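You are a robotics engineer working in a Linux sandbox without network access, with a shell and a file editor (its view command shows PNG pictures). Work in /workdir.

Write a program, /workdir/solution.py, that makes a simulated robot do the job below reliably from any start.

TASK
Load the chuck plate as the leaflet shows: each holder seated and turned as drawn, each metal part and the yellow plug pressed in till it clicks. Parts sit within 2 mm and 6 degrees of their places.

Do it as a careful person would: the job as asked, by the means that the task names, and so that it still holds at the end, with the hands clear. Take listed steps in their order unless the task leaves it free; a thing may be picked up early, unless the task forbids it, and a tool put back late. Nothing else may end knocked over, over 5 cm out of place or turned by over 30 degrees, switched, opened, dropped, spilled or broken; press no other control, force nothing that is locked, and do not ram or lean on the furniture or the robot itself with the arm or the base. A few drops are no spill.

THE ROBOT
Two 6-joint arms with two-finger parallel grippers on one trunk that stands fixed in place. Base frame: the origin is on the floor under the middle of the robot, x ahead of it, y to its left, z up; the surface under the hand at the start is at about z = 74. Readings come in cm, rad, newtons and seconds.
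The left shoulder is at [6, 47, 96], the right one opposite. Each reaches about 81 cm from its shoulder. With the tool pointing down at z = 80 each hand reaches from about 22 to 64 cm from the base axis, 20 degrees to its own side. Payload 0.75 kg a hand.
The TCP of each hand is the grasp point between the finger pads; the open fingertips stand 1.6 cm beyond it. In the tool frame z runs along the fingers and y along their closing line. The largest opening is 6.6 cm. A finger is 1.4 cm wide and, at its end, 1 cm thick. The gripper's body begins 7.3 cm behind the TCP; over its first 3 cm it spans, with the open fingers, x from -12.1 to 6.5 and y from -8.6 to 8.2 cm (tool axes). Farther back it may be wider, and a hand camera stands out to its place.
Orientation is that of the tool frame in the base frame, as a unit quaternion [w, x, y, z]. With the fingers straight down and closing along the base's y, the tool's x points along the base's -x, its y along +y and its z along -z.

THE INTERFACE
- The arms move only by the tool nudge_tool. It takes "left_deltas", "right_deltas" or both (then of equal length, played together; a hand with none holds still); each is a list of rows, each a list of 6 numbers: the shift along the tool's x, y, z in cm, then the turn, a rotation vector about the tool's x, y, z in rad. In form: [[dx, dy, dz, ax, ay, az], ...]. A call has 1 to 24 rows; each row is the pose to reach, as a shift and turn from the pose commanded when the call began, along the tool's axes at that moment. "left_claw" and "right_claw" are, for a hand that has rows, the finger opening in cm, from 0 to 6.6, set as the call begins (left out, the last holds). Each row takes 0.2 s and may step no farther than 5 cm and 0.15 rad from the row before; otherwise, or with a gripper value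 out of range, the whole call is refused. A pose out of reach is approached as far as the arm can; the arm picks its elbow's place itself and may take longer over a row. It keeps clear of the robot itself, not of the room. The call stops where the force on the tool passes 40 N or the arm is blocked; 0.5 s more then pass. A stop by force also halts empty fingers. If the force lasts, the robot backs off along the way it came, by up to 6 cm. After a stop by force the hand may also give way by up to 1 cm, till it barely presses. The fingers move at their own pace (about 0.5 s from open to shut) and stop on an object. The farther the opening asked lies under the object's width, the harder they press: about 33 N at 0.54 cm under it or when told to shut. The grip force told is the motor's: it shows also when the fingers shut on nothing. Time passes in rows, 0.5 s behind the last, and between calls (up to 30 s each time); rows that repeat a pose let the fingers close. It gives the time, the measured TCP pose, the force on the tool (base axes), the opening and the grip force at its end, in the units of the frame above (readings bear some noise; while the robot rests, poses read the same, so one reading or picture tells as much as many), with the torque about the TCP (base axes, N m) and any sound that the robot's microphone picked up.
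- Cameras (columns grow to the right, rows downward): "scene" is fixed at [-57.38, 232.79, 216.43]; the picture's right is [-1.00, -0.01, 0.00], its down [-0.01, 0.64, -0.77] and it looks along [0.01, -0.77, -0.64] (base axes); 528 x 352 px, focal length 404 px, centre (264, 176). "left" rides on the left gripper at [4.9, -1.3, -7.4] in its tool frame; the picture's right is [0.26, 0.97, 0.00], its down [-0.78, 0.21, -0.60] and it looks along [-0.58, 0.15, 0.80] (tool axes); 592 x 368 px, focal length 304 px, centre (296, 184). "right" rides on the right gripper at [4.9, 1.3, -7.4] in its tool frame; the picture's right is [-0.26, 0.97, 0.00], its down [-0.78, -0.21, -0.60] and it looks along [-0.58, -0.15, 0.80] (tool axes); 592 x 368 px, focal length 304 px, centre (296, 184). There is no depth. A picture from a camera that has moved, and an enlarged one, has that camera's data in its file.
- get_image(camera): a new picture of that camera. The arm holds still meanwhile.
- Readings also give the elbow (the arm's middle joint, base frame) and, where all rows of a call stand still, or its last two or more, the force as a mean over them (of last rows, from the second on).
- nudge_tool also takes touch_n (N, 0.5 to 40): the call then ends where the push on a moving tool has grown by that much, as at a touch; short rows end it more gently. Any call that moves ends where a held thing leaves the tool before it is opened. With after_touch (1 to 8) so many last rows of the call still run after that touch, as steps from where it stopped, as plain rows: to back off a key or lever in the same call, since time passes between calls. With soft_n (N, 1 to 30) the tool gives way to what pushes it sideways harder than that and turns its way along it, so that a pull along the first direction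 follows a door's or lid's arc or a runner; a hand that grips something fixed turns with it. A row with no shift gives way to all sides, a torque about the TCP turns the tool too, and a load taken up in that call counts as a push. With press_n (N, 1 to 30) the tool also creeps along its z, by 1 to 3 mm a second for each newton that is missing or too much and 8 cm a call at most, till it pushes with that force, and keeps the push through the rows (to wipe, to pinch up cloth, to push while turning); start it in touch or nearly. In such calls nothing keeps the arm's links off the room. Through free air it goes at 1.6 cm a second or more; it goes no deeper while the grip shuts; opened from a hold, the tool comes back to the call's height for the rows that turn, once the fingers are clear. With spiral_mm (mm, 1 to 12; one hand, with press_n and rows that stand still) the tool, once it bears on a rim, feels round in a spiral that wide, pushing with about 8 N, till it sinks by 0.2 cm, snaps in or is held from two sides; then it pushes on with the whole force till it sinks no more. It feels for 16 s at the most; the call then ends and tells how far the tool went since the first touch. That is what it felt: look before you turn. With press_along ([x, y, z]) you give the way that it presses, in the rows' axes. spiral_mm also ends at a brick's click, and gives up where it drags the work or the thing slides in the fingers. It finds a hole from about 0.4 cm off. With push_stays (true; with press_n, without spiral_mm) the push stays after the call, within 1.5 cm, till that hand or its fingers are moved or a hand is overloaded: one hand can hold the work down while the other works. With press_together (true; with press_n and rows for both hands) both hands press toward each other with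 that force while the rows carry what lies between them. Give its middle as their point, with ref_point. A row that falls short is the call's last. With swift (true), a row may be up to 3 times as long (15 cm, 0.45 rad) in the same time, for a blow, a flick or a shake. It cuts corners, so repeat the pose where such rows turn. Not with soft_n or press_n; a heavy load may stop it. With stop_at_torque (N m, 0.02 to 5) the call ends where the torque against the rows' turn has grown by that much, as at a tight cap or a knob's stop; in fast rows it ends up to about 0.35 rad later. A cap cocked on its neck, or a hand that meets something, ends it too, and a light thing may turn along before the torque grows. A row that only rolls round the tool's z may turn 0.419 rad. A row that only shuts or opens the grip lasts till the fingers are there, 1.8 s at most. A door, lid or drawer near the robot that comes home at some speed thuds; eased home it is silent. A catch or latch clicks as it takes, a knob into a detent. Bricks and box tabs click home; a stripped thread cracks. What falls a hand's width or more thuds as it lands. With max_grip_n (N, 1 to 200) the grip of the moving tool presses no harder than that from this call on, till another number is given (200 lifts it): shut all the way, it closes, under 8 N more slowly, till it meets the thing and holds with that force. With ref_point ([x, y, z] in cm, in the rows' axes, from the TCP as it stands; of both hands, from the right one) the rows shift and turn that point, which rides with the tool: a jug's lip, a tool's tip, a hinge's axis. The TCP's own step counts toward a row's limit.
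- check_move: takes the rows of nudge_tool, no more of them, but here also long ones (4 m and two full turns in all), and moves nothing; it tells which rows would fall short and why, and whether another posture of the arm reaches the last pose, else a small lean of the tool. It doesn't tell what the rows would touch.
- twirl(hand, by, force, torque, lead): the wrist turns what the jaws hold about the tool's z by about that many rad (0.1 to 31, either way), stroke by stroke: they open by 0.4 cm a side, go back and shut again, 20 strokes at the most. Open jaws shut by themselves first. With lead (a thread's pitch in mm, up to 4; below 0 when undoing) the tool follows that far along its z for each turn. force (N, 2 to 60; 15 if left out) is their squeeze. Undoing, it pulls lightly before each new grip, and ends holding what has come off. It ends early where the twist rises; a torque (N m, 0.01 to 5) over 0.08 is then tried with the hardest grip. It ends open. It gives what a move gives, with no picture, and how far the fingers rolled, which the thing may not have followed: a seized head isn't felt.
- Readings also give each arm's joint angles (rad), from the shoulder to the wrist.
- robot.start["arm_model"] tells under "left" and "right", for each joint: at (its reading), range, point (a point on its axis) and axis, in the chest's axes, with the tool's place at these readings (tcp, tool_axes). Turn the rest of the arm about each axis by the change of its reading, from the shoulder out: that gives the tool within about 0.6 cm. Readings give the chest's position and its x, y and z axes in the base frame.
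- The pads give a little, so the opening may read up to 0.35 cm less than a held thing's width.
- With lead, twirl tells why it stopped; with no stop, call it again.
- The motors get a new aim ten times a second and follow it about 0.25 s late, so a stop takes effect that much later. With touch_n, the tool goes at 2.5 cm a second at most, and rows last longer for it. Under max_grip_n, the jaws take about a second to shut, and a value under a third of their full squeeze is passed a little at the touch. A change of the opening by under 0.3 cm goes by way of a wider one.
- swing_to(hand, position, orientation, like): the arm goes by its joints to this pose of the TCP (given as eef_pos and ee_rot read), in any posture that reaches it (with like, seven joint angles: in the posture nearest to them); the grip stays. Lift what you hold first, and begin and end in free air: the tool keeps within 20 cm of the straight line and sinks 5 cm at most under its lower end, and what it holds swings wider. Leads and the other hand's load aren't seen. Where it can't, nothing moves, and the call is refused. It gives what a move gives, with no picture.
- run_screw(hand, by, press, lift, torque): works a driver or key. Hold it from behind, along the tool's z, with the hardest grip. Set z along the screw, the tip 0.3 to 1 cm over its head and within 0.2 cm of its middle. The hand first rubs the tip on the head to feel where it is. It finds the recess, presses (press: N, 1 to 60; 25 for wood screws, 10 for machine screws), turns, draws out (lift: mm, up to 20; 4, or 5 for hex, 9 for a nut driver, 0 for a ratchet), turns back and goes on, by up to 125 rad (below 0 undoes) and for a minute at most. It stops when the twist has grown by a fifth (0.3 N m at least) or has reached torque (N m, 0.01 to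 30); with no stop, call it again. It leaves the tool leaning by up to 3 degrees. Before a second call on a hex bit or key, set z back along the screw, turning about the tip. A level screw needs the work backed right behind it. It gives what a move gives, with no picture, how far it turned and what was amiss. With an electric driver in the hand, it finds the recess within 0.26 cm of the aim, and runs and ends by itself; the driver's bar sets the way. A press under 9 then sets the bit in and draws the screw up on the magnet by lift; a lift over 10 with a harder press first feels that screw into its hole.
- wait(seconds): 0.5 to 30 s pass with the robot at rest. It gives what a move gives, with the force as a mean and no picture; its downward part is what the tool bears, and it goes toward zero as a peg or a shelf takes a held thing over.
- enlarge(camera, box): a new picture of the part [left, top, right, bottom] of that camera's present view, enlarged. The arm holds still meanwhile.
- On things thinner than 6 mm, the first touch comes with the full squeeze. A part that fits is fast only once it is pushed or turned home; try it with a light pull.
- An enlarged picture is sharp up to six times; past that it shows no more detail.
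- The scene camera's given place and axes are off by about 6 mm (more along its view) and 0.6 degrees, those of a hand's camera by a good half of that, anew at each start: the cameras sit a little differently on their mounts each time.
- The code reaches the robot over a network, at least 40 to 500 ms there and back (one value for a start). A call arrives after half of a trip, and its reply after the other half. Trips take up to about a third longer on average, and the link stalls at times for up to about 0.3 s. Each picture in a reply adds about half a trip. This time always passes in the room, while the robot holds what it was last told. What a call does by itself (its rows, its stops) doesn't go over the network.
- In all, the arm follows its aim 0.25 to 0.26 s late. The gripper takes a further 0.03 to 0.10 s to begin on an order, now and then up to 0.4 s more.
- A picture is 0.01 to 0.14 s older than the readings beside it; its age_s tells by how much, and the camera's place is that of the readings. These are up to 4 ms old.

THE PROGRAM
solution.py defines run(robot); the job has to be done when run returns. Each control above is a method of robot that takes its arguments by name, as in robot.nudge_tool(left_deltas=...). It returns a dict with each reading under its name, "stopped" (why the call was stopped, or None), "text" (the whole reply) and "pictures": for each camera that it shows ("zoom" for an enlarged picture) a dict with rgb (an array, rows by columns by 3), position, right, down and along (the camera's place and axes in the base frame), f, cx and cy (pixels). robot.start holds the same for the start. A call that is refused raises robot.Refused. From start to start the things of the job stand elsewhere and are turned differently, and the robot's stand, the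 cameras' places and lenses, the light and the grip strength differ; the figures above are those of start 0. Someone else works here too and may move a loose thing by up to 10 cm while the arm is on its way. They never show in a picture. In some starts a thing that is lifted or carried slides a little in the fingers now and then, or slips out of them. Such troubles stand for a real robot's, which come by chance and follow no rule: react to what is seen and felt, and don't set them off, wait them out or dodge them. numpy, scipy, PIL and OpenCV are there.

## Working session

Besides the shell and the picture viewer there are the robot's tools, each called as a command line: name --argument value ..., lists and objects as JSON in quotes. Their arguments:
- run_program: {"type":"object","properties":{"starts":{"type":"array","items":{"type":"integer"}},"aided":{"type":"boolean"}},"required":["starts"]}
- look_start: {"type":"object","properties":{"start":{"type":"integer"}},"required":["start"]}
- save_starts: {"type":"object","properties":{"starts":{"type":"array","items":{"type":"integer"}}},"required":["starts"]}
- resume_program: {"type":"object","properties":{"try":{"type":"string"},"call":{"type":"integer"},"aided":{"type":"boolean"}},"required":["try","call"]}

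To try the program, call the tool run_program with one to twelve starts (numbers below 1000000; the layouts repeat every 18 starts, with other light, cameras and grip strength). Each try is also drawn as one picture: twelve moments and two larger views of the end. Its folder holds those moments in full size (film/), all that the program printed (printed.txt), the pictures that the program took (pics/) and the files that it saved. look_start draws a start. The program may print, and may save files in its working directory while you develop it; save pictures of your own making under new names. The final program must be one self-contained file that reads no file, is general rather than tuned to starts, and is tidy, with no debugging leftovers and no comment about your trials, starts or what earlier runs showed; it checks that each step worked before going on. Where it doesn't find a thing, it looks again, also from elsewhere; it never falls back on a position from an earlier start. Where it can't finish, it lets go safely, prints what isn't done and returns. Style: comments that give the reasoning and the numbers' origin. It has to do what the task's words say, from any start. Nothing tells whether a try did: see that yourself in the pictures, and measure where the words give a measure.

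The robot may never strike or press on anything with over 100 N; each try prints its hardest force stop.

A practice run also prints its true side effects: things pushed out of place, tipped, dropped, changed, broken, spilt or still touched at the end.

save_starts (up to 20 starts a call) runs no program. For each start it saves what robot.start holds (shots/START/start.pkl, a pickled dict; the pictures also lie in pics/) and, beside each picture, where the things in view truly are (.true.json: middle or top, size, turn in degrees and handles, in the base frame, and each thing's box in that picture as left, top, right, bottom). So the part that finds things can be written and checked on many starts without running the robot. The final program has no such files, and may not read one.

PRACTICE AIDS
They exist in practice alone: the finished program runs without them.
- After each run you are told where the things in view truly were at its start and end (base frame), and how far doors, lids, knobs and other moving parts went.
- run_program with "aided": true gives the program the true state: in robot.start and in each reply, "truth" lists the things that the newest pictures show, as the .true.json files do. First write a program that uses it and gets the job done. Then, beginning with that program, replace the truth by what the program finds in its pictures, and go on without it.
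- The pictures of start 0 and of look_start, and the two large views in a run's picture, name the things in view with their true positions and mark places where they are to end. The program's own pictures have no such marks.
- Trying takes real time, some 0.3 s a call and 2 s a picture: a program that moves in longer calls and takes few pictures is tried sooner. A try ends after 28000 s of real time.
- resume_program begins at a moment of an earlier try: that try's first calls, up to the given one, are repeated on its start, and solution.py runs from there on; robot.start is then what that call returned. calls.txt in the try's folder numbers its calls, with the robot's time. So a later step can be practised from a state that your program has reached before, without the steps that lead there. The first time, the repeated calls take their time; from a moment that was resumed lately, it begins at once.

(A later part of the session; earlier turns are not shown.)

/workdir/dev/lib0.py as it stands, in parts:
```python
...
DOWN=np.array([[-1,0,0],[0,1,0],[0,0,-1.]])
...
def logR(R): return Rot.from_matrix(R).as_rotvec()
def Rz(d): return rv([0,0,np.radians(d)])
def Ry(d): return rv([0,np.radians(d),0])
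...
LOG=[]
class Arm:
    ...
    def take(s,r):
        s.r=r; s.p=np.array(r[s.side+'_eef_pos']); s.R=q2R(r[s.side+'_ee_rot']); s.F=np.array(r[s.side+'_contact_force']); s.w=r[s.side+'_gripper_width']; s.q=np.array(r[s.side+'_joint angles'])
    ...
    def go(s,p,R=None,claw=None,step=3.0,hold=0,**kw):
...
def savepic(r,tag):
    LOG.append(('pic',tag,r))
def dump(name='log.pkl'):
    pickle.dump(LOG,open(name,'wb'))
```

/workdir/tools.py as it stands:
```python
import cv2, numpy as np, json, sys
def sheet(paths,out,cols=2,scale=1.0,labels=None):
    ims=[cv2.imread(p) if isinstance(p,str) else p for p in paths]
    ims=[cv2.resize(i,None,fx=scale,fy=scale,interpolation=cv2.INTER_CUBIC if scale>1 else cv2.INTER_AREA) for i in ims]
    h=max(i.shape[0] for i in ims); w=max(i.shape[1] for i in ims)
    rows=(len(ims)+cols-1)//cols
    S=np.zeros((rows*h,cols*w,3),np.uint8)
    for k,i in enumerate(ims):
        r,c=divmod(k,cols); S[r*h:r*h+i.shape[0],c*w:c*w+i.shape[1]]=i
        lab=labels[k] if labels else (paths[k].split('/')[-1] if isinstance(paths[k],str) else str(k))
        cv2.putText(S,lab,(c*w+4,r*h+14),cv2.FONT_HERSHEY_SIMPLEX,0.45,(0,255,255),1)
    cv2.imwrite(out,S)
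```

```bash
cd /workdir; cat > dev/kin0.py <<'EOF'
SH={'left':np.array([6,47,96.]),'right':np.array([6,-47,96.])}
SG={'left':-1,'right':1}
LO=np.array([-3.054,-1.815,0.035,-3.054,-1.8326,-3.054]); HI=np.array([3.054,1.2217,3.1067,3.054,2.199,3.054])
L1=np.hypot(5.96,30); A1=np.arctan2(5.96,30); L2=30.; L3=19.97
def rz(a): c,s=np.cos(a),np.sin(a); return np.array([[c,-s,0],[s,c,0],[0,0,1]])
def ry(a): c,s=np.cos(a),np.sin(a); return np.array([[c,0,s],[0,1,0],[-s,0,c]])
def fk(side,q):
    s=SG[side]; R1=rz(s*q[0])@ry(q[1]); R2=R1@ry(q[2]); R=R2@rz(s*q[3])@ry(q[4])@rz(s*q[5])
    return SH[side]+R1@[5.96,0,30]+R2[:,2]*L2+R[:,2]*L3,R
def ik(side,p,R,margin=0.05):
    s=SG[side]; w=np.array(p)-R[:,2]*L3-SH[side]; d=np.linalg.norm(w)
    c=(d*d-L1*L1-L2*L2)/(2*L1*L2)
    if abs(c)>0.99: return None
    e=np.arccos(c); yaw=np.arctan2(w[1],w[0])
    a=np.arctan2(np.hypot(w[0],w[1]),w[2])-np.arctan2(L2*np.sin(e),L1+L2*np.cos(e))
    q1=a-A1; q2=e+A1
    M=(rz(yaw)@ry(q1+q2)).T@R
    q=np.array([s*yaw,q1,q2,s*np.arctan2(M[1,2],M[0,2]),np.arccos(np.clip(M[2,2],-1,1)),s*np.arctan2(M[2,1],-M[2,0])])
    return q if np.all(q>LO+margin) and np.all(q<HI-margin) else None
CAM={'left':(np.array([4.87,-1.3,-7.42]),np.array([[0.256,0.967,0],[-0.776,0.206,-0.597],[-0.577,0.153,0.803]]).T),
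     'right':(np.array([4.87,1.3,-7.42]),np.array([[-0.256,0.967,0],[-0.776,-0.206,-0.597],[-0.577,-0.153,0.803]]).T)}
def movej(A,p,R,claw=None):
    q1=ik(A.side,p,R); q0=A.q[[0,1,3,4,5,6]]
    assert q1 is not None
    n=200; P=[fk(A.side,q0+(q1-q0)*i/n) for i in range(n+1)]
    way=[]; lp,lR=A.cp,A.cR
    for i in range(1,n+1):
        if i==n or np.linalg.norm(P[i+1][0]-lp)>4.5 or np.linalg.norm(logR(lR.T@P[i+1][1]))>0.14:
            way.append(P[i]); lp,lR=P[i]
    while way:
        ch,way=way[:24],way[24:]
        rows=[list(map(float,np.r_[A.cR.T@(a-A.cp),logR(A.cR.T@b)])) for a,b in ch]
        k={A.side+'_deltas':rows}
        if claw is not None: k[A.side+'_claw']=claw
        r=A.robot.nudge_tool(**k); A.take(r); A.cp,A.cR=ch[-1]
        if r['stopped']: print('STOP',r['text']); break
    LOG.append(('go',A.side,A.cp.copy(),A.cR.copy(),{k:v for k,v in r.items() if k!='pictures'}))
    print(A.side,'cmd',np.round(A.cp,2),'err',np.round(A.p-A.cp,2),np.round(np.degrees(logR(A.R@A.cR.T)),2),'F',A.F,'w',A.w)
    return r
def viewpose(side,T,az,el,dist,off=28):
    # line of sight: azimuth az, elevation el below the horizon; off = its angle from the tool's z
    R=Rz(az)@Ry(-(90-el-off))@DOWN
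    d=np.array([np.cos(np.radians(el))*np.cos(np.radians(az)),np.cos(np.radians(el))*np.sin(np.radians(az)),-np.sin(np.radians(el))])
    return np.array(T)-d*dist-R@CAM[side][0],R
def project(pic,X):
    d=np.array(X)-pic['position']; z=d@pic['along']
    return np.array([pic['cx']+pic['f']*(d@pic['right'])/z,pic['cy']+pic['f']*(d@pic['down'])/z])
def shoot(A,tag,T=None,zoom=None):
    r=A.robot.get_image(camera=A.side); r['state']={k:v for k,v in A.r.items() if k!='pictures'}; r['side']=A.side; savepic(r,tag)
    if zoom:
        u=project(r['pictures'][A.side],T); w,h=592/zoom,368/zoom
        x=float(np.clip(u[0]-w/2,0,592-w)); y=float(np.clip(u[1]-h/2,0,368-h))
        z=A.robot.enlarge(camera=A.side,box=[round(x),round(y),round(x+w),round(y+h)]); z['state']=r['state']; z['side']=A.side; savepic(z,tag+'_z')
def orbit(A,tag,T,views,zoom,zmin=89):
    for az,el,dist in views:
        p,R=viewpose(A.side,T,az,el,dist)
        if ik(A.side,p,R) is None or p[2]<zmin: print('skip',tag,az,el,p); continue
        movej(A,p,R); shoot(A,f'{tag}_{az}_{el}',T,zoom)
EOF
cat > dev/e2.py <<'EOF'
def run(robot):
    L=Arm(robot,'left'); R=Arm(robot,'right')
    movej(R,[33,-40,106],DOWN)
    orbit(L,'h_up',[57.7,29.9,80],[(0,45,27),(-60,45,27),(-90,45,27),(-135,55,25),(60,50,27),(0,80,25)],2.2)
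    orbit(L,'h_ly',[40,29.3,77.5],[(0,45,30),(-90,45,30),(-150,50,30),(90,60,27),(0,85,25)],2.2)
    orbit(L,'chuck',[37,18.5,79],[(0,85,22),(-90,40,30),(0,45,30)],2.0)
    orbit(L,'leaf',[78,10,85],[(-15,25,40)],None,zmin=85)
    r=LOG[-1][2]['pictures']['left']
    for y,z,x in ((10,90,81),(-1,90,81),(10,80,75),(-1,80,75),(21,80,75)):
        u=project(r,[x,y,z]); savepic(robot.enlarge(camera='left',box=[int(u[0]-59),int(u[1]-37),int(u[0]+59),int(u[1]+37)]),'leafz')
    movej(L,[33,45,108],DOWN)
    orbit(R,'comb',[61.3,-20.7,77.3],[(0,45,28),(45,45,28),(100,45,28),(30,85,25)],2.8)
    orbit(R,'punch',[41,-19,78.8],[(0,45,28),(24,40,30),(114,40,30),(160,50,28),(-66,60,25),(30,85,25)],2.5)
    orbit(R,'plug',[46.7,-3.9,77],[(90,40,30),(45,75,25)],4)
    orbit(R,'slit',[51.3,1.2,80],[(0,45,30),(45,40,30),(90,40,30)],2)
    dump()
EOF
cat dev/lib0.py dev/kin0.py dev/e2.py > solution.py
```

```text
(no output)
```

run_program --starts '[0]' --aided true

```text
start 0: the program ran to its end; ended at 102 s after 83 calls; force stops 0; side effects: none; picture: runs/004_start0/film.png
truly, at the start (base frame, cm): sprung holder middle [40.0, 29.3, 77.5], turned 168.0 degrees; sprung holder middle [57.7, 29.9, 79.0], turned -93.0 degrees; sprung holder middle [63.8, 16.4, 76.5], turned -180.0 degrees; slit block middle [51.3, 1.2, 80.1], turned -91.0 degrees; brass comb middle [61.3, -20.7, 77.3], turned -55.0 degrees; dovetail punch middle [41.0, -19.0, 78.8], turned 114.0 degrees; blanking plug middle [46.7, -3.9, 77.0], turned 134.0 degrees; chuck plate middle [35.7, 5.0, 77.9], turned -90.0 degrees; chuck kit board middle [42.0, 3.0, 76.9], turned -90.0 degrees; blue parts case middle [34.0, -46.0, 74.8], turned -8.0 degrees; red parts case middle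 [48.0, -45.5, 74.8], turned 7.0 degrees
truly, at the end (base frame, cm): sprung holder middle [40.0, 29.3, 77.5], turned 168.0 degrees; sprung holder middle [57.7, 29.9, 79.0], turned -93.0 degrees; sprung holder middle [63.8, 16.4, 76.5], turned -180.0 degrees; slit block middle [51.3, 1.2, 80.1], turned -91.0 degrees; brass comb middle [61.3, -20.7, 77.3], turned -55.0 degrees; dovetail punch middle [41.0, -19.0, 78.8], turned 114.0 degrees; blanking plug middle [46.7, -3.9, 77.0], turned 134.0 degrees; chuck kit board middle [42.0, 3.0, 76.9], turned -90.0 degrees; chuck plate middle [35.7, 5.0, 77.9], turned -90.0 degrees; red parts case middle [48.0, -45.5, 74.8], turned 7.0 degrees; chuck plate leaflet middle [80.3, 10.0, 87.3], turned -88.0 degrees
truly, parts that move: brown mailer left inner wall turns from 90 (shut) to 0 (open) degrees: 0 at the start, 0 to 0 on the way, 0 at the end; brown mailer left outer wall turns from 90 (shut) to 0 (open) degrees: -0 at the start, -0 to -0 on the way, -0 at the end; brown mailer left back ear turns from 90 (shut) to 0 (open) degrees: 0 at the start, 0 to 0 on the way, 0 at the end; brown mailer left front ear turns from 90 (shut) to 0 (open) degrees: -0 at the start, -0 to -0 on the way, -0 at the end
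.07 -0.25 -1.05] [ 0.15  1.1  -0.22] F [ 17.2 -12.2   0.6] w 6.6
skip h_up 0 80 [55.69753469 31.2        96.05844171]
left cmd [25.61 30.6  93.04] err [ 0.09 -0.07 -0.02] [-0.31 -0.14  0.53] F [ 4.8 -7.   0.9] w 6.6
left cmd [41.3  43.69 93.04] err [-0.28 -0.2  -0.11] [-0.73  0.18  0.14] F [-10.   -1.8  -2.3] w 6.6
left cmd [51.89 34.66 94.24] err [-0.22 -0.1  -0.06] [-0.56  0.46  0.36] F [-10.2   2.4  -0.7] w 6.6
left cmd [38.7  20.93 93.64] err [ 0.16 -0.02 -0.42] [0.35 0.73 0.01] F [11.8 -8.6  0.4] w 6.6
left cmd [39.4  30.6  93.67] err [-0.21 -0.11  0.03] [0.05 0.07 0.22] F [-11.    4.6  -1.3] w 6.6
left cmd [36.67 19.8  92.18] err [-0.13  0.04  0.1 ] [ 0.18  0.07 -0.27] F [-10.    7.3  -0.3] w 6.6
left cmd [38.3  34.19 93.23] err [ 0.14 -0.18 -0.29] [-0.1   0.84 -0.33] F [10.6 -2.7 -0.1] w 6.6
left cmd [22.61 19.8  94.54] err [ 0.19 -0.08 -0.12] [ 0.21 -0.14  0.15] F [ 4.4 -9.9  0.3] w 6.6
left cmd [51.39 18.48 98.91] err [-0.21 -0.08 -0.27] [0.09 0.56 0.46] F [-8.8  7.  -1.4] w 6.6
left cmd [ 33.  45. 108.] err [ 0.18  0.1  -0.16] [-0.69 -0.   -0.  ] F [ 9.1 -0.8  3.2] w 6.6
right cmd [ 48.33 -22.    91.43] err [-0.39  0.02 -0.08] [0.23 0.67 0.03] F [-7.4 -5.   1.7] w 6.58
right cmd [ 53.05 -30.79  91.43] err [-0.26 -0.04  0.02] [ 0.48  0.52 -0.06] F [-5.9 -1.8  1.7] w 6.58
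skip comb 100 45 [ 64.83288156 -33.24956531  91.42705879]
skip comb 30 85 [ 61.4344898  -22.12346298  93.47186084]
right cmd [ 28.03 -20.3   92.93] err [ 0.01  0.13 -0.31] [0.  0.2 0. ] F [ 5.1  8.5 -0.7] w 6.58
right cmd [ 27.2  -26.57  93.03] err [-0.08  0.13  0.  ] [-0.27  0.03 -0.3 ] F [5.2 7.1 0.1] w 6.58
right cmd [ 48.57 -32.8   93.03] err [-0.2  -0.06 -0.07] [ 0.23  0.15 -0.11] F [-11.5  -2.   -1. ] w 6.58
right cmd [ 52.43 -21.78  94.  ] err [-0.19  0.06  0.13] [ 0.68  0.25 -0.46] F [-15.8  -8.3  -3.1] w 6.58
right cmd [ 36.81 -12.79  93.21] err [ 0.11  0.03 -0.61] [-0.59  0.88 -0.09] F [ 9.8 10.2 -0.1] w 6.58
right cmd [ 41.13 -20.42  94.97] err [-0.07  0.05  0.15] [ 0.21 -0.14 -0.11] F [-9.1 -6.4 -2.7] w 6.58
right cmd [ 48.   -19.59  91.23] err [-0.12  0.07 -0.87] [-0.49  1.33 -0.07] F [14.1  6.4 -2.3] w 6.58
skip plug 45 75 [45.21901382 -7.21946381 92.82280814]
right cmd [36.91 -0.1  95.54] err [-0.05 -0.05  0.2 ] [ 0.06 -0.02  0.36] F [ -7.3 -16.1  -2.8] w 6.58
right cmd [ 41.13 -10.81  94.23] err [-0.03  0.08 -0.72] [-0.71  0.4  -0.42] F [ 8.4 10.  -1.6] w 6.58
right cmd [ 52.6  -14.49  94.23] err [-0.1  -0.24  0.07] [ 0.1   0.11 -0.14] F [-13.4  -7.8  -1.2] w 6.58
```

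```bash
cd /workdir; cat >> tools.py <<'EOF'
import pickle
def loadpics(run):
    L=pickle.load(open(f'runs/{run}/log.pkl','rb')); out=[]
    for e in L:
        if e[0]=='pic':
            r=e[2]; p=dict(list(r['pictures'].values())[0]); p['tag']=e[1]; p['state']=r.get('state'); p['side']=r.get('side'); p['truth']=r.get('truth'); out.append(p)
    return out
def bgr(p,flip=True):
    i=np.ascontiguousarray(p['rgb'][:,:,::-1])
    return cv2.rotate(i,cv2.ROTATE_180) if flip else i
def show(ps,out,cols=3,scale=1.0,flip=True):
    sheet([bgr(p,flip) for p in ps],out,cols,scale,[p['tag'] for p in ps])
EOF
python3 -c "
from tools import *
P=loadpics('004_start0')
print([p['tag'] for p in P])
show([p for p in P if p['tag'].startswith('h_') and p['tag'].endswith('_z')],'tmp/a.png',3,1.0)
show([p for p in P if p['tag'].startswith(('leaf','chuck'))],'tmp/b.png',3,1.0)
show([p for p in P if p['tag'].startswith(('comb','punch','plug','slit')) and p['tag'].endswith('_z')],'tmp/c.png',3,1.0)
"
```

```text
['h_up_0_45', 'h_up_0_45_z', 'h_up_-60_45', 'h_up_-60_45_z', 'h_up_-90_45', 'h_up_-90_45_z', 'h_up_60_50', 'h_up_60_50_z', 'h_ly_0_45', 'h_ly_0_45_z', 'h_ly_-90_45', 'h_ly_-90_45_z', 'h_ly_-150_50', 'h_ly_-150_50_z', 'h_ly_90_60', 'h_ly_90_60_z', 'h_ly_0_85', 'h_ly_0_85_z', 'chuck_0_85', 'chuck_0_85_z', 'chuck_-90_40', 'chuck_-90_40_z', 'chuck_0_45', 'chuck_0_45_z', 'leaf_-15_25', 'leafz', 'leafz', 'leafz', 'leafz', 'leafz', 'comb_0_45', 'comb_0_45_z', 'comb_45_45', 'comb_45_45_z', 'punch_0_45', 'punch_0_45_z', 'punch_24_40', 'punch_24_40_z', 'punch_114_40', 'punch_114_40_z', 'punch_160_50', 'punch_160_50_z', 'punch_-66_60', 'punch_-66_60_z', 'punch_30_85', 'punch_30_85_z', 'plug_90_40', 'plug_90_40_z', 'slit_0_45', 'slit_0_45_z', 'slit_45_40', 'slit_45_40_z', 'slit_90_40', 'slit_90_40_z']
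```

View /workdir/tmp/a.png

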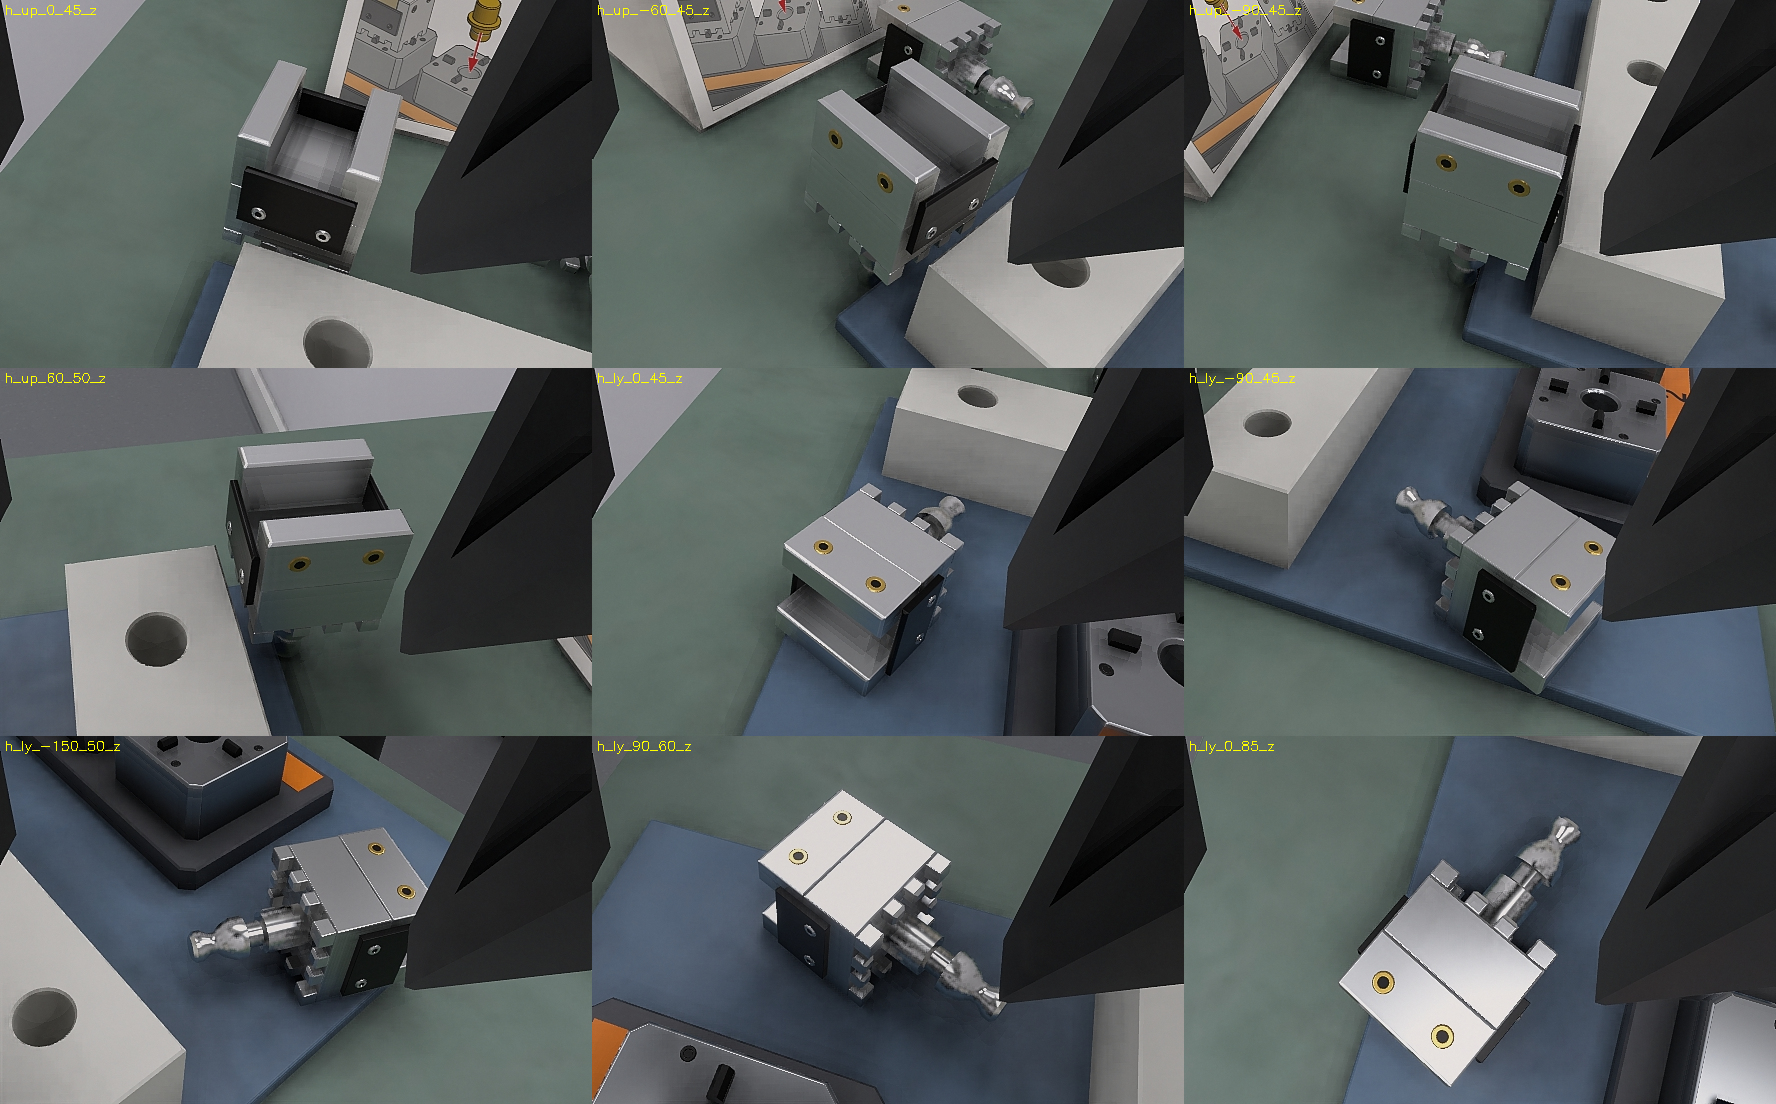

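View /workdir/tmp/b.png

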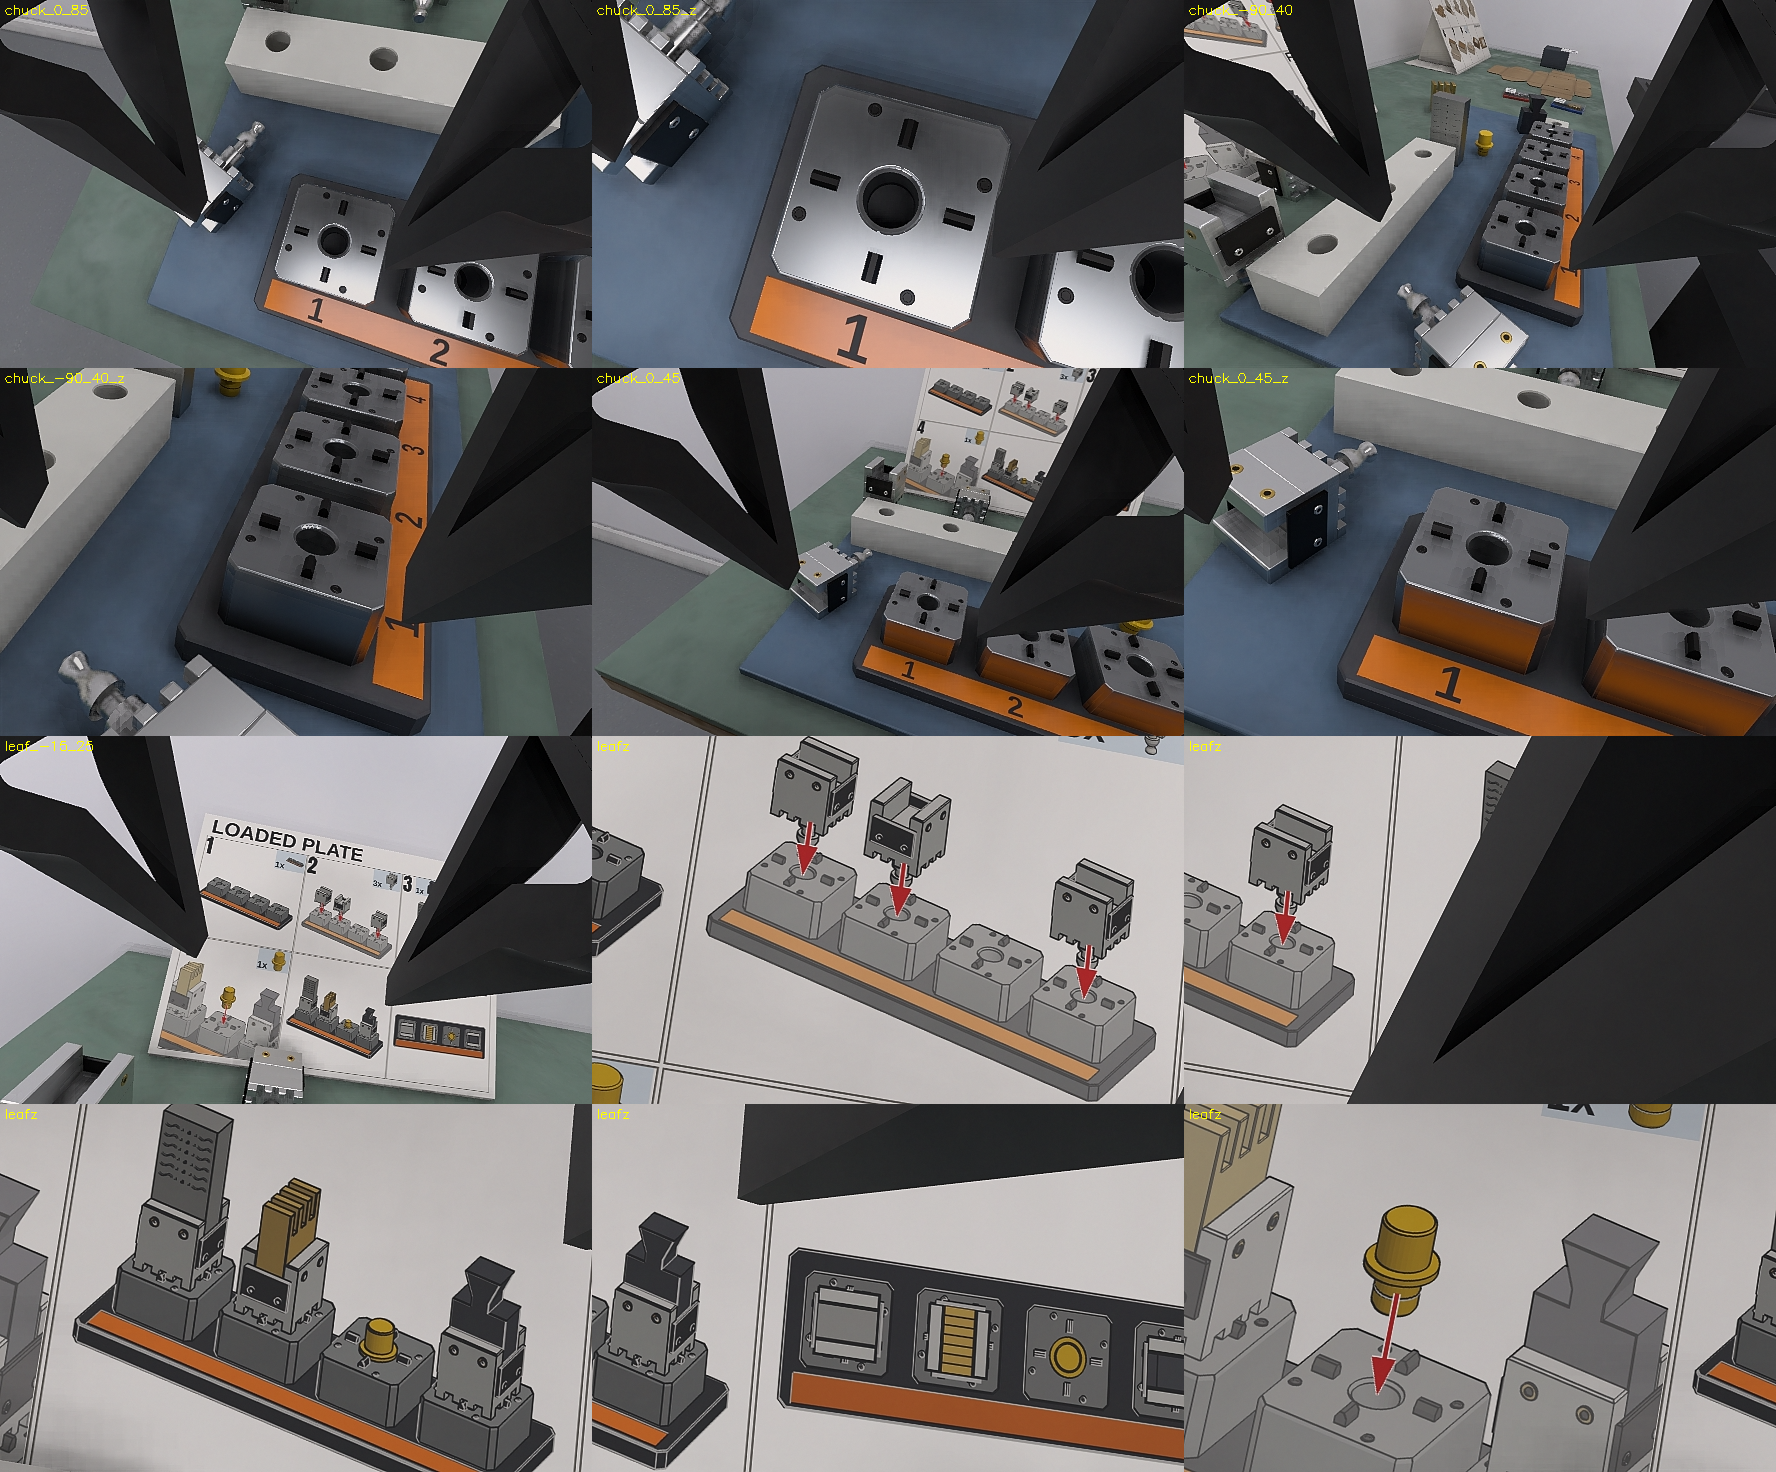

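View /workdir/tmp/c.png

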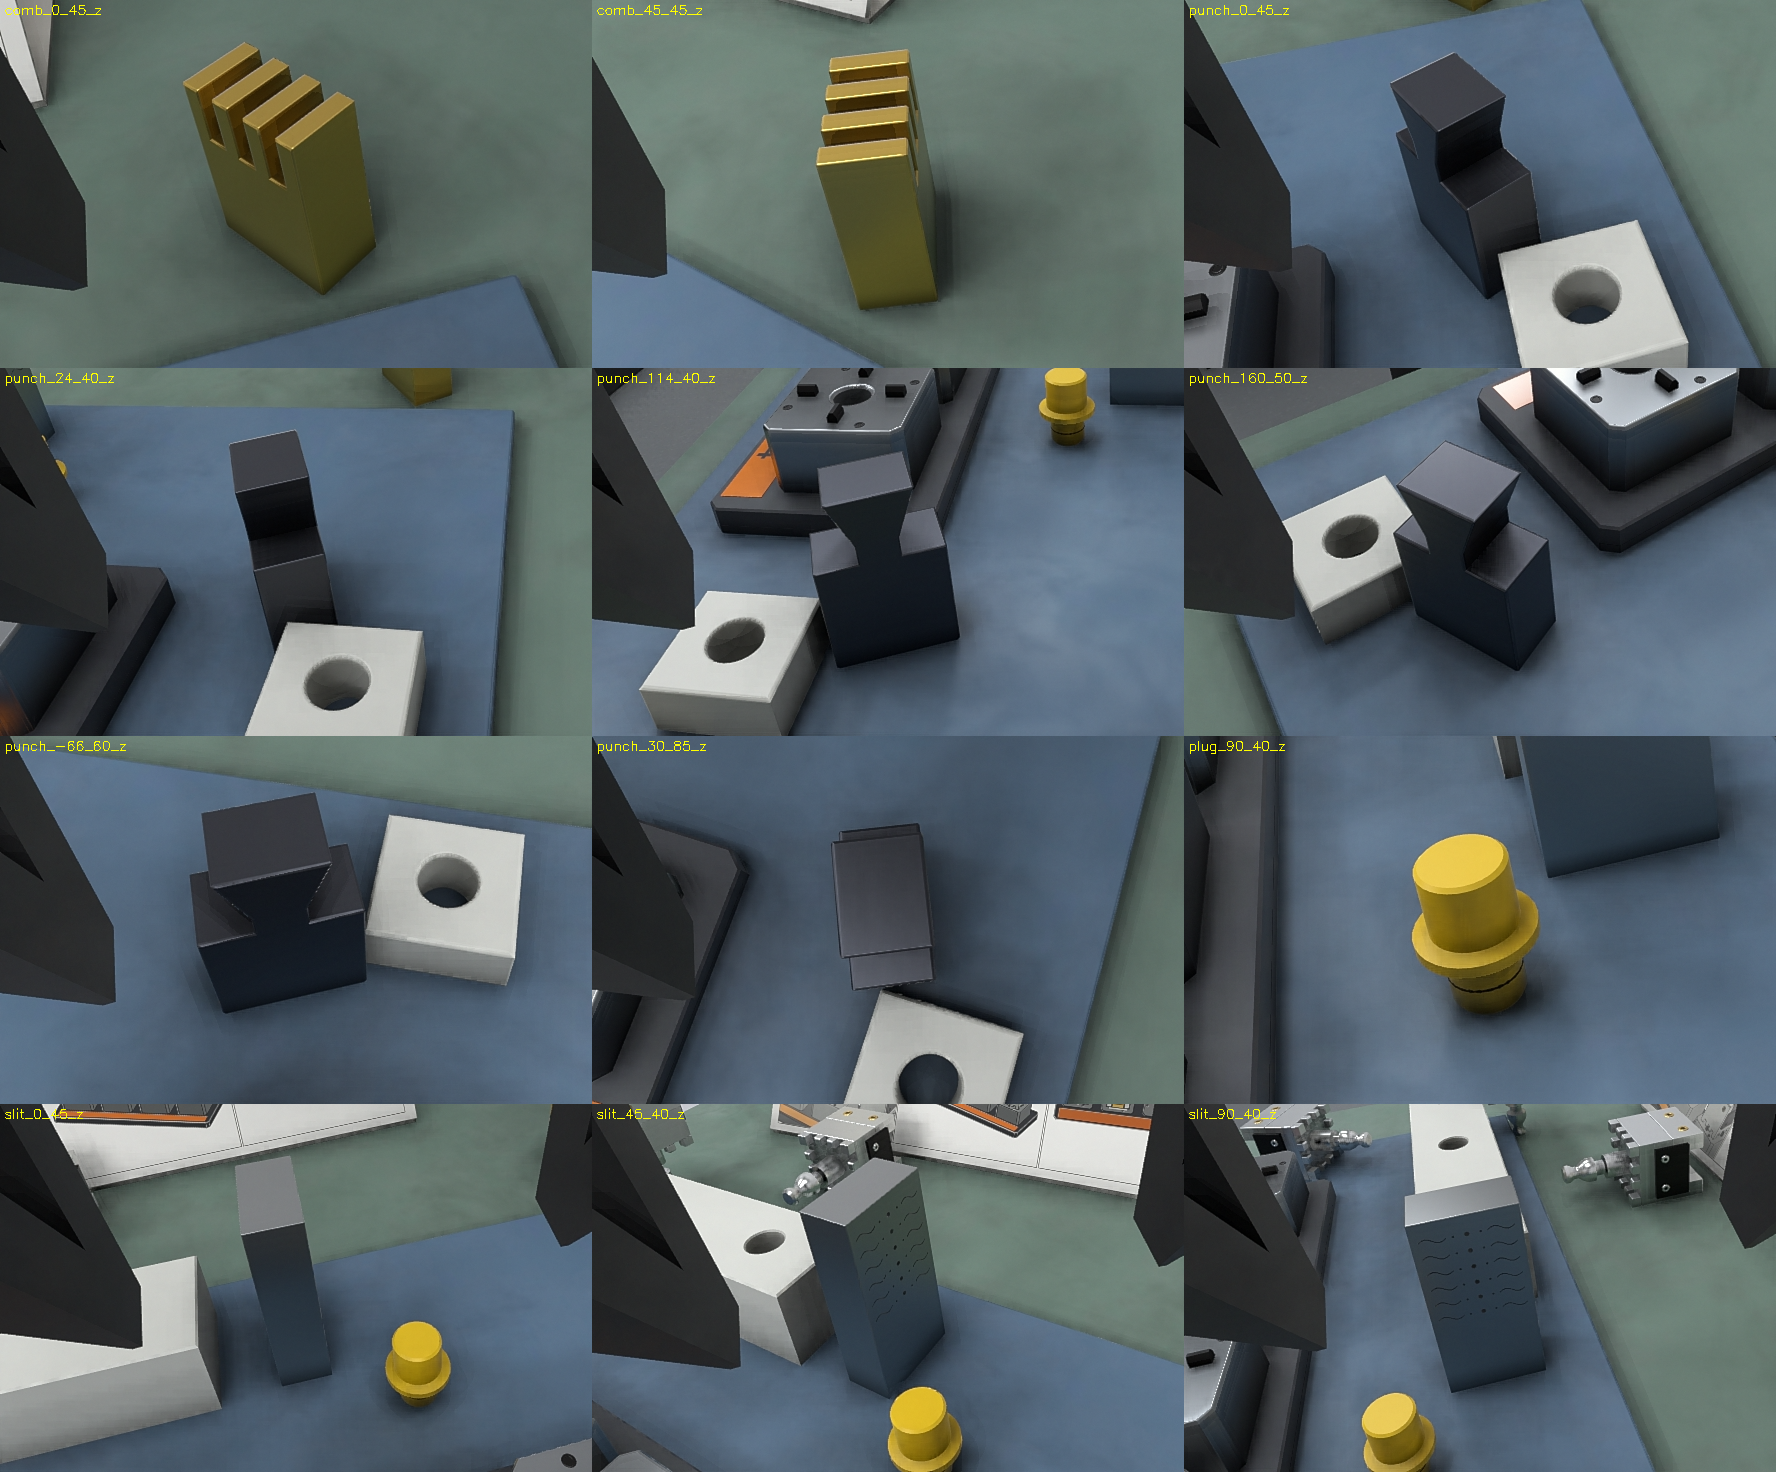

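```bash
cd /workdir; cat > dev/e3.py <<'EOF'
def run(robot):
    L=Arm(robot,'left'); R=Arm(robot,'right')
    movej(L,[33,45,108],DOWN)
    for yaw,claw in ((0,6.6),(90,6.6),(180,6.6),(45,6.6),(0,2.0),(180,0.0),(90,0.0)):
        movej(R,[25,-12,95],Rz(yaw)@DOWN,claw=claw)
        p,Rt=viewpose('left',[25,-12,102],-90,5,36,off=26)
        if yaw==0 and claw==6.6: movej(L,p,Rt)
        robot.wait(seconds=0.5)
        shoot(L,f'grip_{yaw}_{claw}',[25,-12,101],1.8)
        LOG[-1][2]['other']={k:v for k,v in R.r.items() if k!='pictures'}
    for claw in (6.6,5,3.5,2,0):
        L.go(L.cp,claw=claw,hold=5); shoot(L,f'self_{claw}')
    movej(L,[33,45,108],DOWN,claw=6.6)
    movej(R,[33,-40,106],DOWN,claw=6.6)
    for A,ys in ((L,(35,20,8)),(R,(-35,-20,-5))):
        for y in ys:
            for yaw,tilt,x,z in ((0,10,28,108),(0,30,38,104),(-A.cp[1]/abs(A.cp[1])*60,0,36,104)):
                Rt=Rz(yaw)@Ry(tilt)@DOWN
                if ik(A.side,[x,y,z],Rt) is None: print('skip',y,yaw,tilt); continue
                movej(A,[x,y,z],Rt); shoot(A,f'wide_{y}_{yaw}_{tilt}')
        movej(A,[33,45*-SG[A.side],108],DOWN)
    dump()
EOF
cat dev/lib0.py dev/kin0.py dev/e3.py > solution.py
```

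```text
(no output)
```

run_program --starts '[0]' --aided true

```text
start 0: the program ran to its end; ended at 109 s after 77 calls; force stops 0; side effects: none; picture: runs/005_start0/film.png
truly, at the start (base frame, cm): sprung holder middle [40.0, 29.3, 77.5], turned 168.0 degrees; sprung holder middle [57.7, 29.9, 79.0], turned -93.0 degrees; sprung holder middle [63.8, 16.4, 76.5], turned -180.0 degrees; slit block middle [51.3, 1.2, 80.1], turned -91.0 degrees; brass comb middle [61.3, -20.7, 77.3], turned -55.0 degrees; dovetail punch middle [41.0, -19.0, 78.8], turned 114.0 degrees; blanking plug middle [46.7, -3.9, 77.0], turned 134.0 degrees; chuck plate middle [35.7, 5.0, 77.9], turned -90.0 degrees; chuck kit board middle [42.0, 3.0, 76.9], turned -90.0 degrees; blue parts case middle [34.0, -46.0, 74.8], turned -8.0 degrees; red parts case middle [48.0, -45.5, 74.8], turned 7.0 degrees
truly, at the end (base frame, cm): sprung holder middle [40.0, 29.3, 77.5], turned 168.0 degrees; sprung holder middle [57.7, 29.9, 79.0], turned -93.0 degrees; sprung holder middle [63.8, 16.4, 76.5], turned -180.0 degrees; slit block middle [51.3, 1.2, 80.1], turned -91.0 degrees; brass comb middle [61.3, -20.7, 77.3], turned -55.0 degrees; dovetail punch middle [41.0, -19.0, 78.8], turned 114.0 degrees; blanking plug middle [46.7, -3.9, 77.0], turned 134.0 degrees; blue parts case middle [34.0, -46.0, 74.8], turned -8.0 degrees; red parts case middle [48.0, -45.5, 74.8], turned 7.0 degrees; brown mailer left inner wall middle [38.1, -57.6, 74.1], turned to 0.0 degrees (shut 90.0, open 0.0); brown mailer left wall top middle [38.1, -60.7, 74.1], turned to 0.0 degrees (shut 90.0, open 0.0); brown mailer left outer wall middle [38.1, -64.0, 74.1], turned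 to -0.0 degrees (shut 90.0, open 0.0); brown mailer left front ear middle [30.1, -65.0, 74.1], turned to -0.0 degrees (shut 90.0, open 0.0); brown mailer left back ear middle [46.1, -64.9, 74.1], turned to 0.0 degrees (shut 90.0, open 0.0)
truly, parts that move: brown mailer left inner wall turns from 90 (shut) to 0 (open) degrees: 0 at the start, 0 to 0 on the way, 0 at the end; brown mailer left wall top turns from 90 (shut) to 0 (open) degrees: 0 at the start, 0 to 0 on the way, 0 at the end; brown mailer left outer wall turns from 90 (shut) to 0 (open) degrees: -0 at the start, -0 to -0 on the way, -0 at the end; brown mailer left front ear turns from 90 (shut) to 0 (open) degrees: -0 at the start, -0 to -0 on the way, -0 at the end; brown mailer left back ear turns from 90 (shut) to 0 (open) degrees: 0 at the start, 0 to 0 on the way, 0 at the end
-0.06 -0.12] [ 0.25 -0.04 -0.07] F [ 0.1 -0.3  0.2] w 6.6 stop None pics []
left cmd [ 26.3   14.99 105.49] err [-0.04 -0.08 -0.08] [ 0.03 -0.12 -0.21] F [-0.9 -1.7  0.1] w 4.99 stop None pics []
left cmd [ 26.3   14.99 105.49] err [-0.06 -0.13 -0.  ] [-0.15 -0.38 -0.34] F [ 0.4 -0.6  2. ] w 3.5 stop None pics []
left cmd [ 26.3   14.99 105.49] err [-0.01 -0.08 -0.07] [ 0.14 -0.15 -0.1 ] F [ 3.8 -1.9 -0.3] w 2.01 stop None pics []
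left cmd [ 26.3   14.99 105.49] err [ 0.01 -0.14 -0.  ] [-0.26 -0.41 -0.23] F [-0.1 -0.2  1.5] w 0.0 stop None pics []
left cmd [ 33.  45. 108.] err [-0.11 -0.13 -0.59] [-1.03  0.69 -0.34] F [-2.6  0.9 -6.8] w 6.56
right cmd [ 33. -40. 106.] err [ 0.1   0.16 -0.18] [ 0.57 -0.    0.11] F [7.9 2.6 2. ] w 6.61
left cmd [ 28.  35. 108.] err [-0.02  0.14 -0.02] [-0.25 -0.02 -0.21] F [-7.1  3.2 -4.9] w 6.56
left cmd [ 38.  35. 104.] err [-0.15  0.04 -0.05] [-0.25 -0.2  -0.05] F [-12.1   3.7  -3.7] w 6.56
left cmd [ 36.  35. 104.] err [ 0.11 -0.09 -0.14] [-0.38  0.49  0.25] F [10.7 -3.8  3.5] w 6.56
left cmd [ 28.  20. 108.] err [ 0.06  0.24 -0.07] [-0.12 -0.13 -0.1 ] F [-8.4  8.  -7. ] w 6.56
left cmd [ 38.  20. 104.] err [-0.03  0.14 -0.06] [ 0.06 -0.09  0.22] F [-13.1   8.7  -5.7] w 6.56
left cmd [ 36.  20. 104.] err [ 0.25 -0.11 -0.42] [0.36 0.85 0.51] F [11.8 -9.7  3.7] w 6.56
left cmd [ 28.   8. 108.] err [0.1  0.18 0.06] [ 0.11 -0.48 -0.01] F [-9.7 14.  -8.9] w 6.56
skip 8 0 30
left cmd [ 36.   8. 104.] err [-0.22  0.07  0.2 ] [0.21 0.14 0.1 ] F [-7.4 10.  -3.7] w 6.56
left cmd [ 33.  45. 108.] err [ 0.4  -0.15  0.05] [-0.46 -0.   -0.34] F [ 8.2 -1.   5.6] w 6.56
right cmd [ 28. -35. 108.] err [-0.16 -0.22 -0.12] [ 0.25 -0.36  0.21] F [-5.  -2.2 -5.6] w 6.61
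right cmd [ 38. -35. 104.] err [-0.23  0.04 -0.08] [ 0.38 -0.45 -0.34] F [-10.   -2.9  -4. ] w 6.61
right cmd [ 36. -35. 104.] err [ 0.    0.02 -0.27] [ 0.37  0.74 -0.51] F [7.2 3.1 3.1] w 6.61
right cmd [ 28. -20. 108.] err [-0.08 -0.15  0.05] [ 0.35 -0.48  0.08] F [-6.1 -7.3 -5.1] w 6.61
right cmd [ 38. -20. 104.] err [-0.08 -0.3  -0.01] [ 0.21 -0.2  -0.53] F [-11.6  -6.9  -4. ] w 6.61
right cmd [ 36. -20. 104.] err [ 0.08  0.03 -0.44] [-0.15  0.71 -0.25] F [9.8 8.5 3.2] w 6.61
right cmd [ 28.  -5. 108.] err [-0.11 -0.11  0.14] [-0.12 -0.36 -0.1 ] F [ -8.3 -14.3  -9.1] w 6.61
skip -5 0 30
right cmd [ 36.  -5. 104.] err [-0.21  0.07  0.19] [-0.06  0.1   0.  ] F [-3.5 -4.5 -1.2] w 6.61
right cmd [ 33. -45. 108.] err [-0.06 -0.08 -0.23] [0.8  0.69 0.  ] F [8.6 0.2 5.3] w 6.61
```

```bash
cd /workdir; python3 -c "
from tools import *
P=loadpics('005_start0')
show([p for p in P if (p['tag'].startswith('grip') and p['tag'].endswith('_z')) or p['tag'].startswith('self')],'tmp/a.png',3,1.0)
show([p for p in P if p['tag'].startswith('wide')],'tmp/b.png',4,0.75)
"
```

```text
(no output)
```

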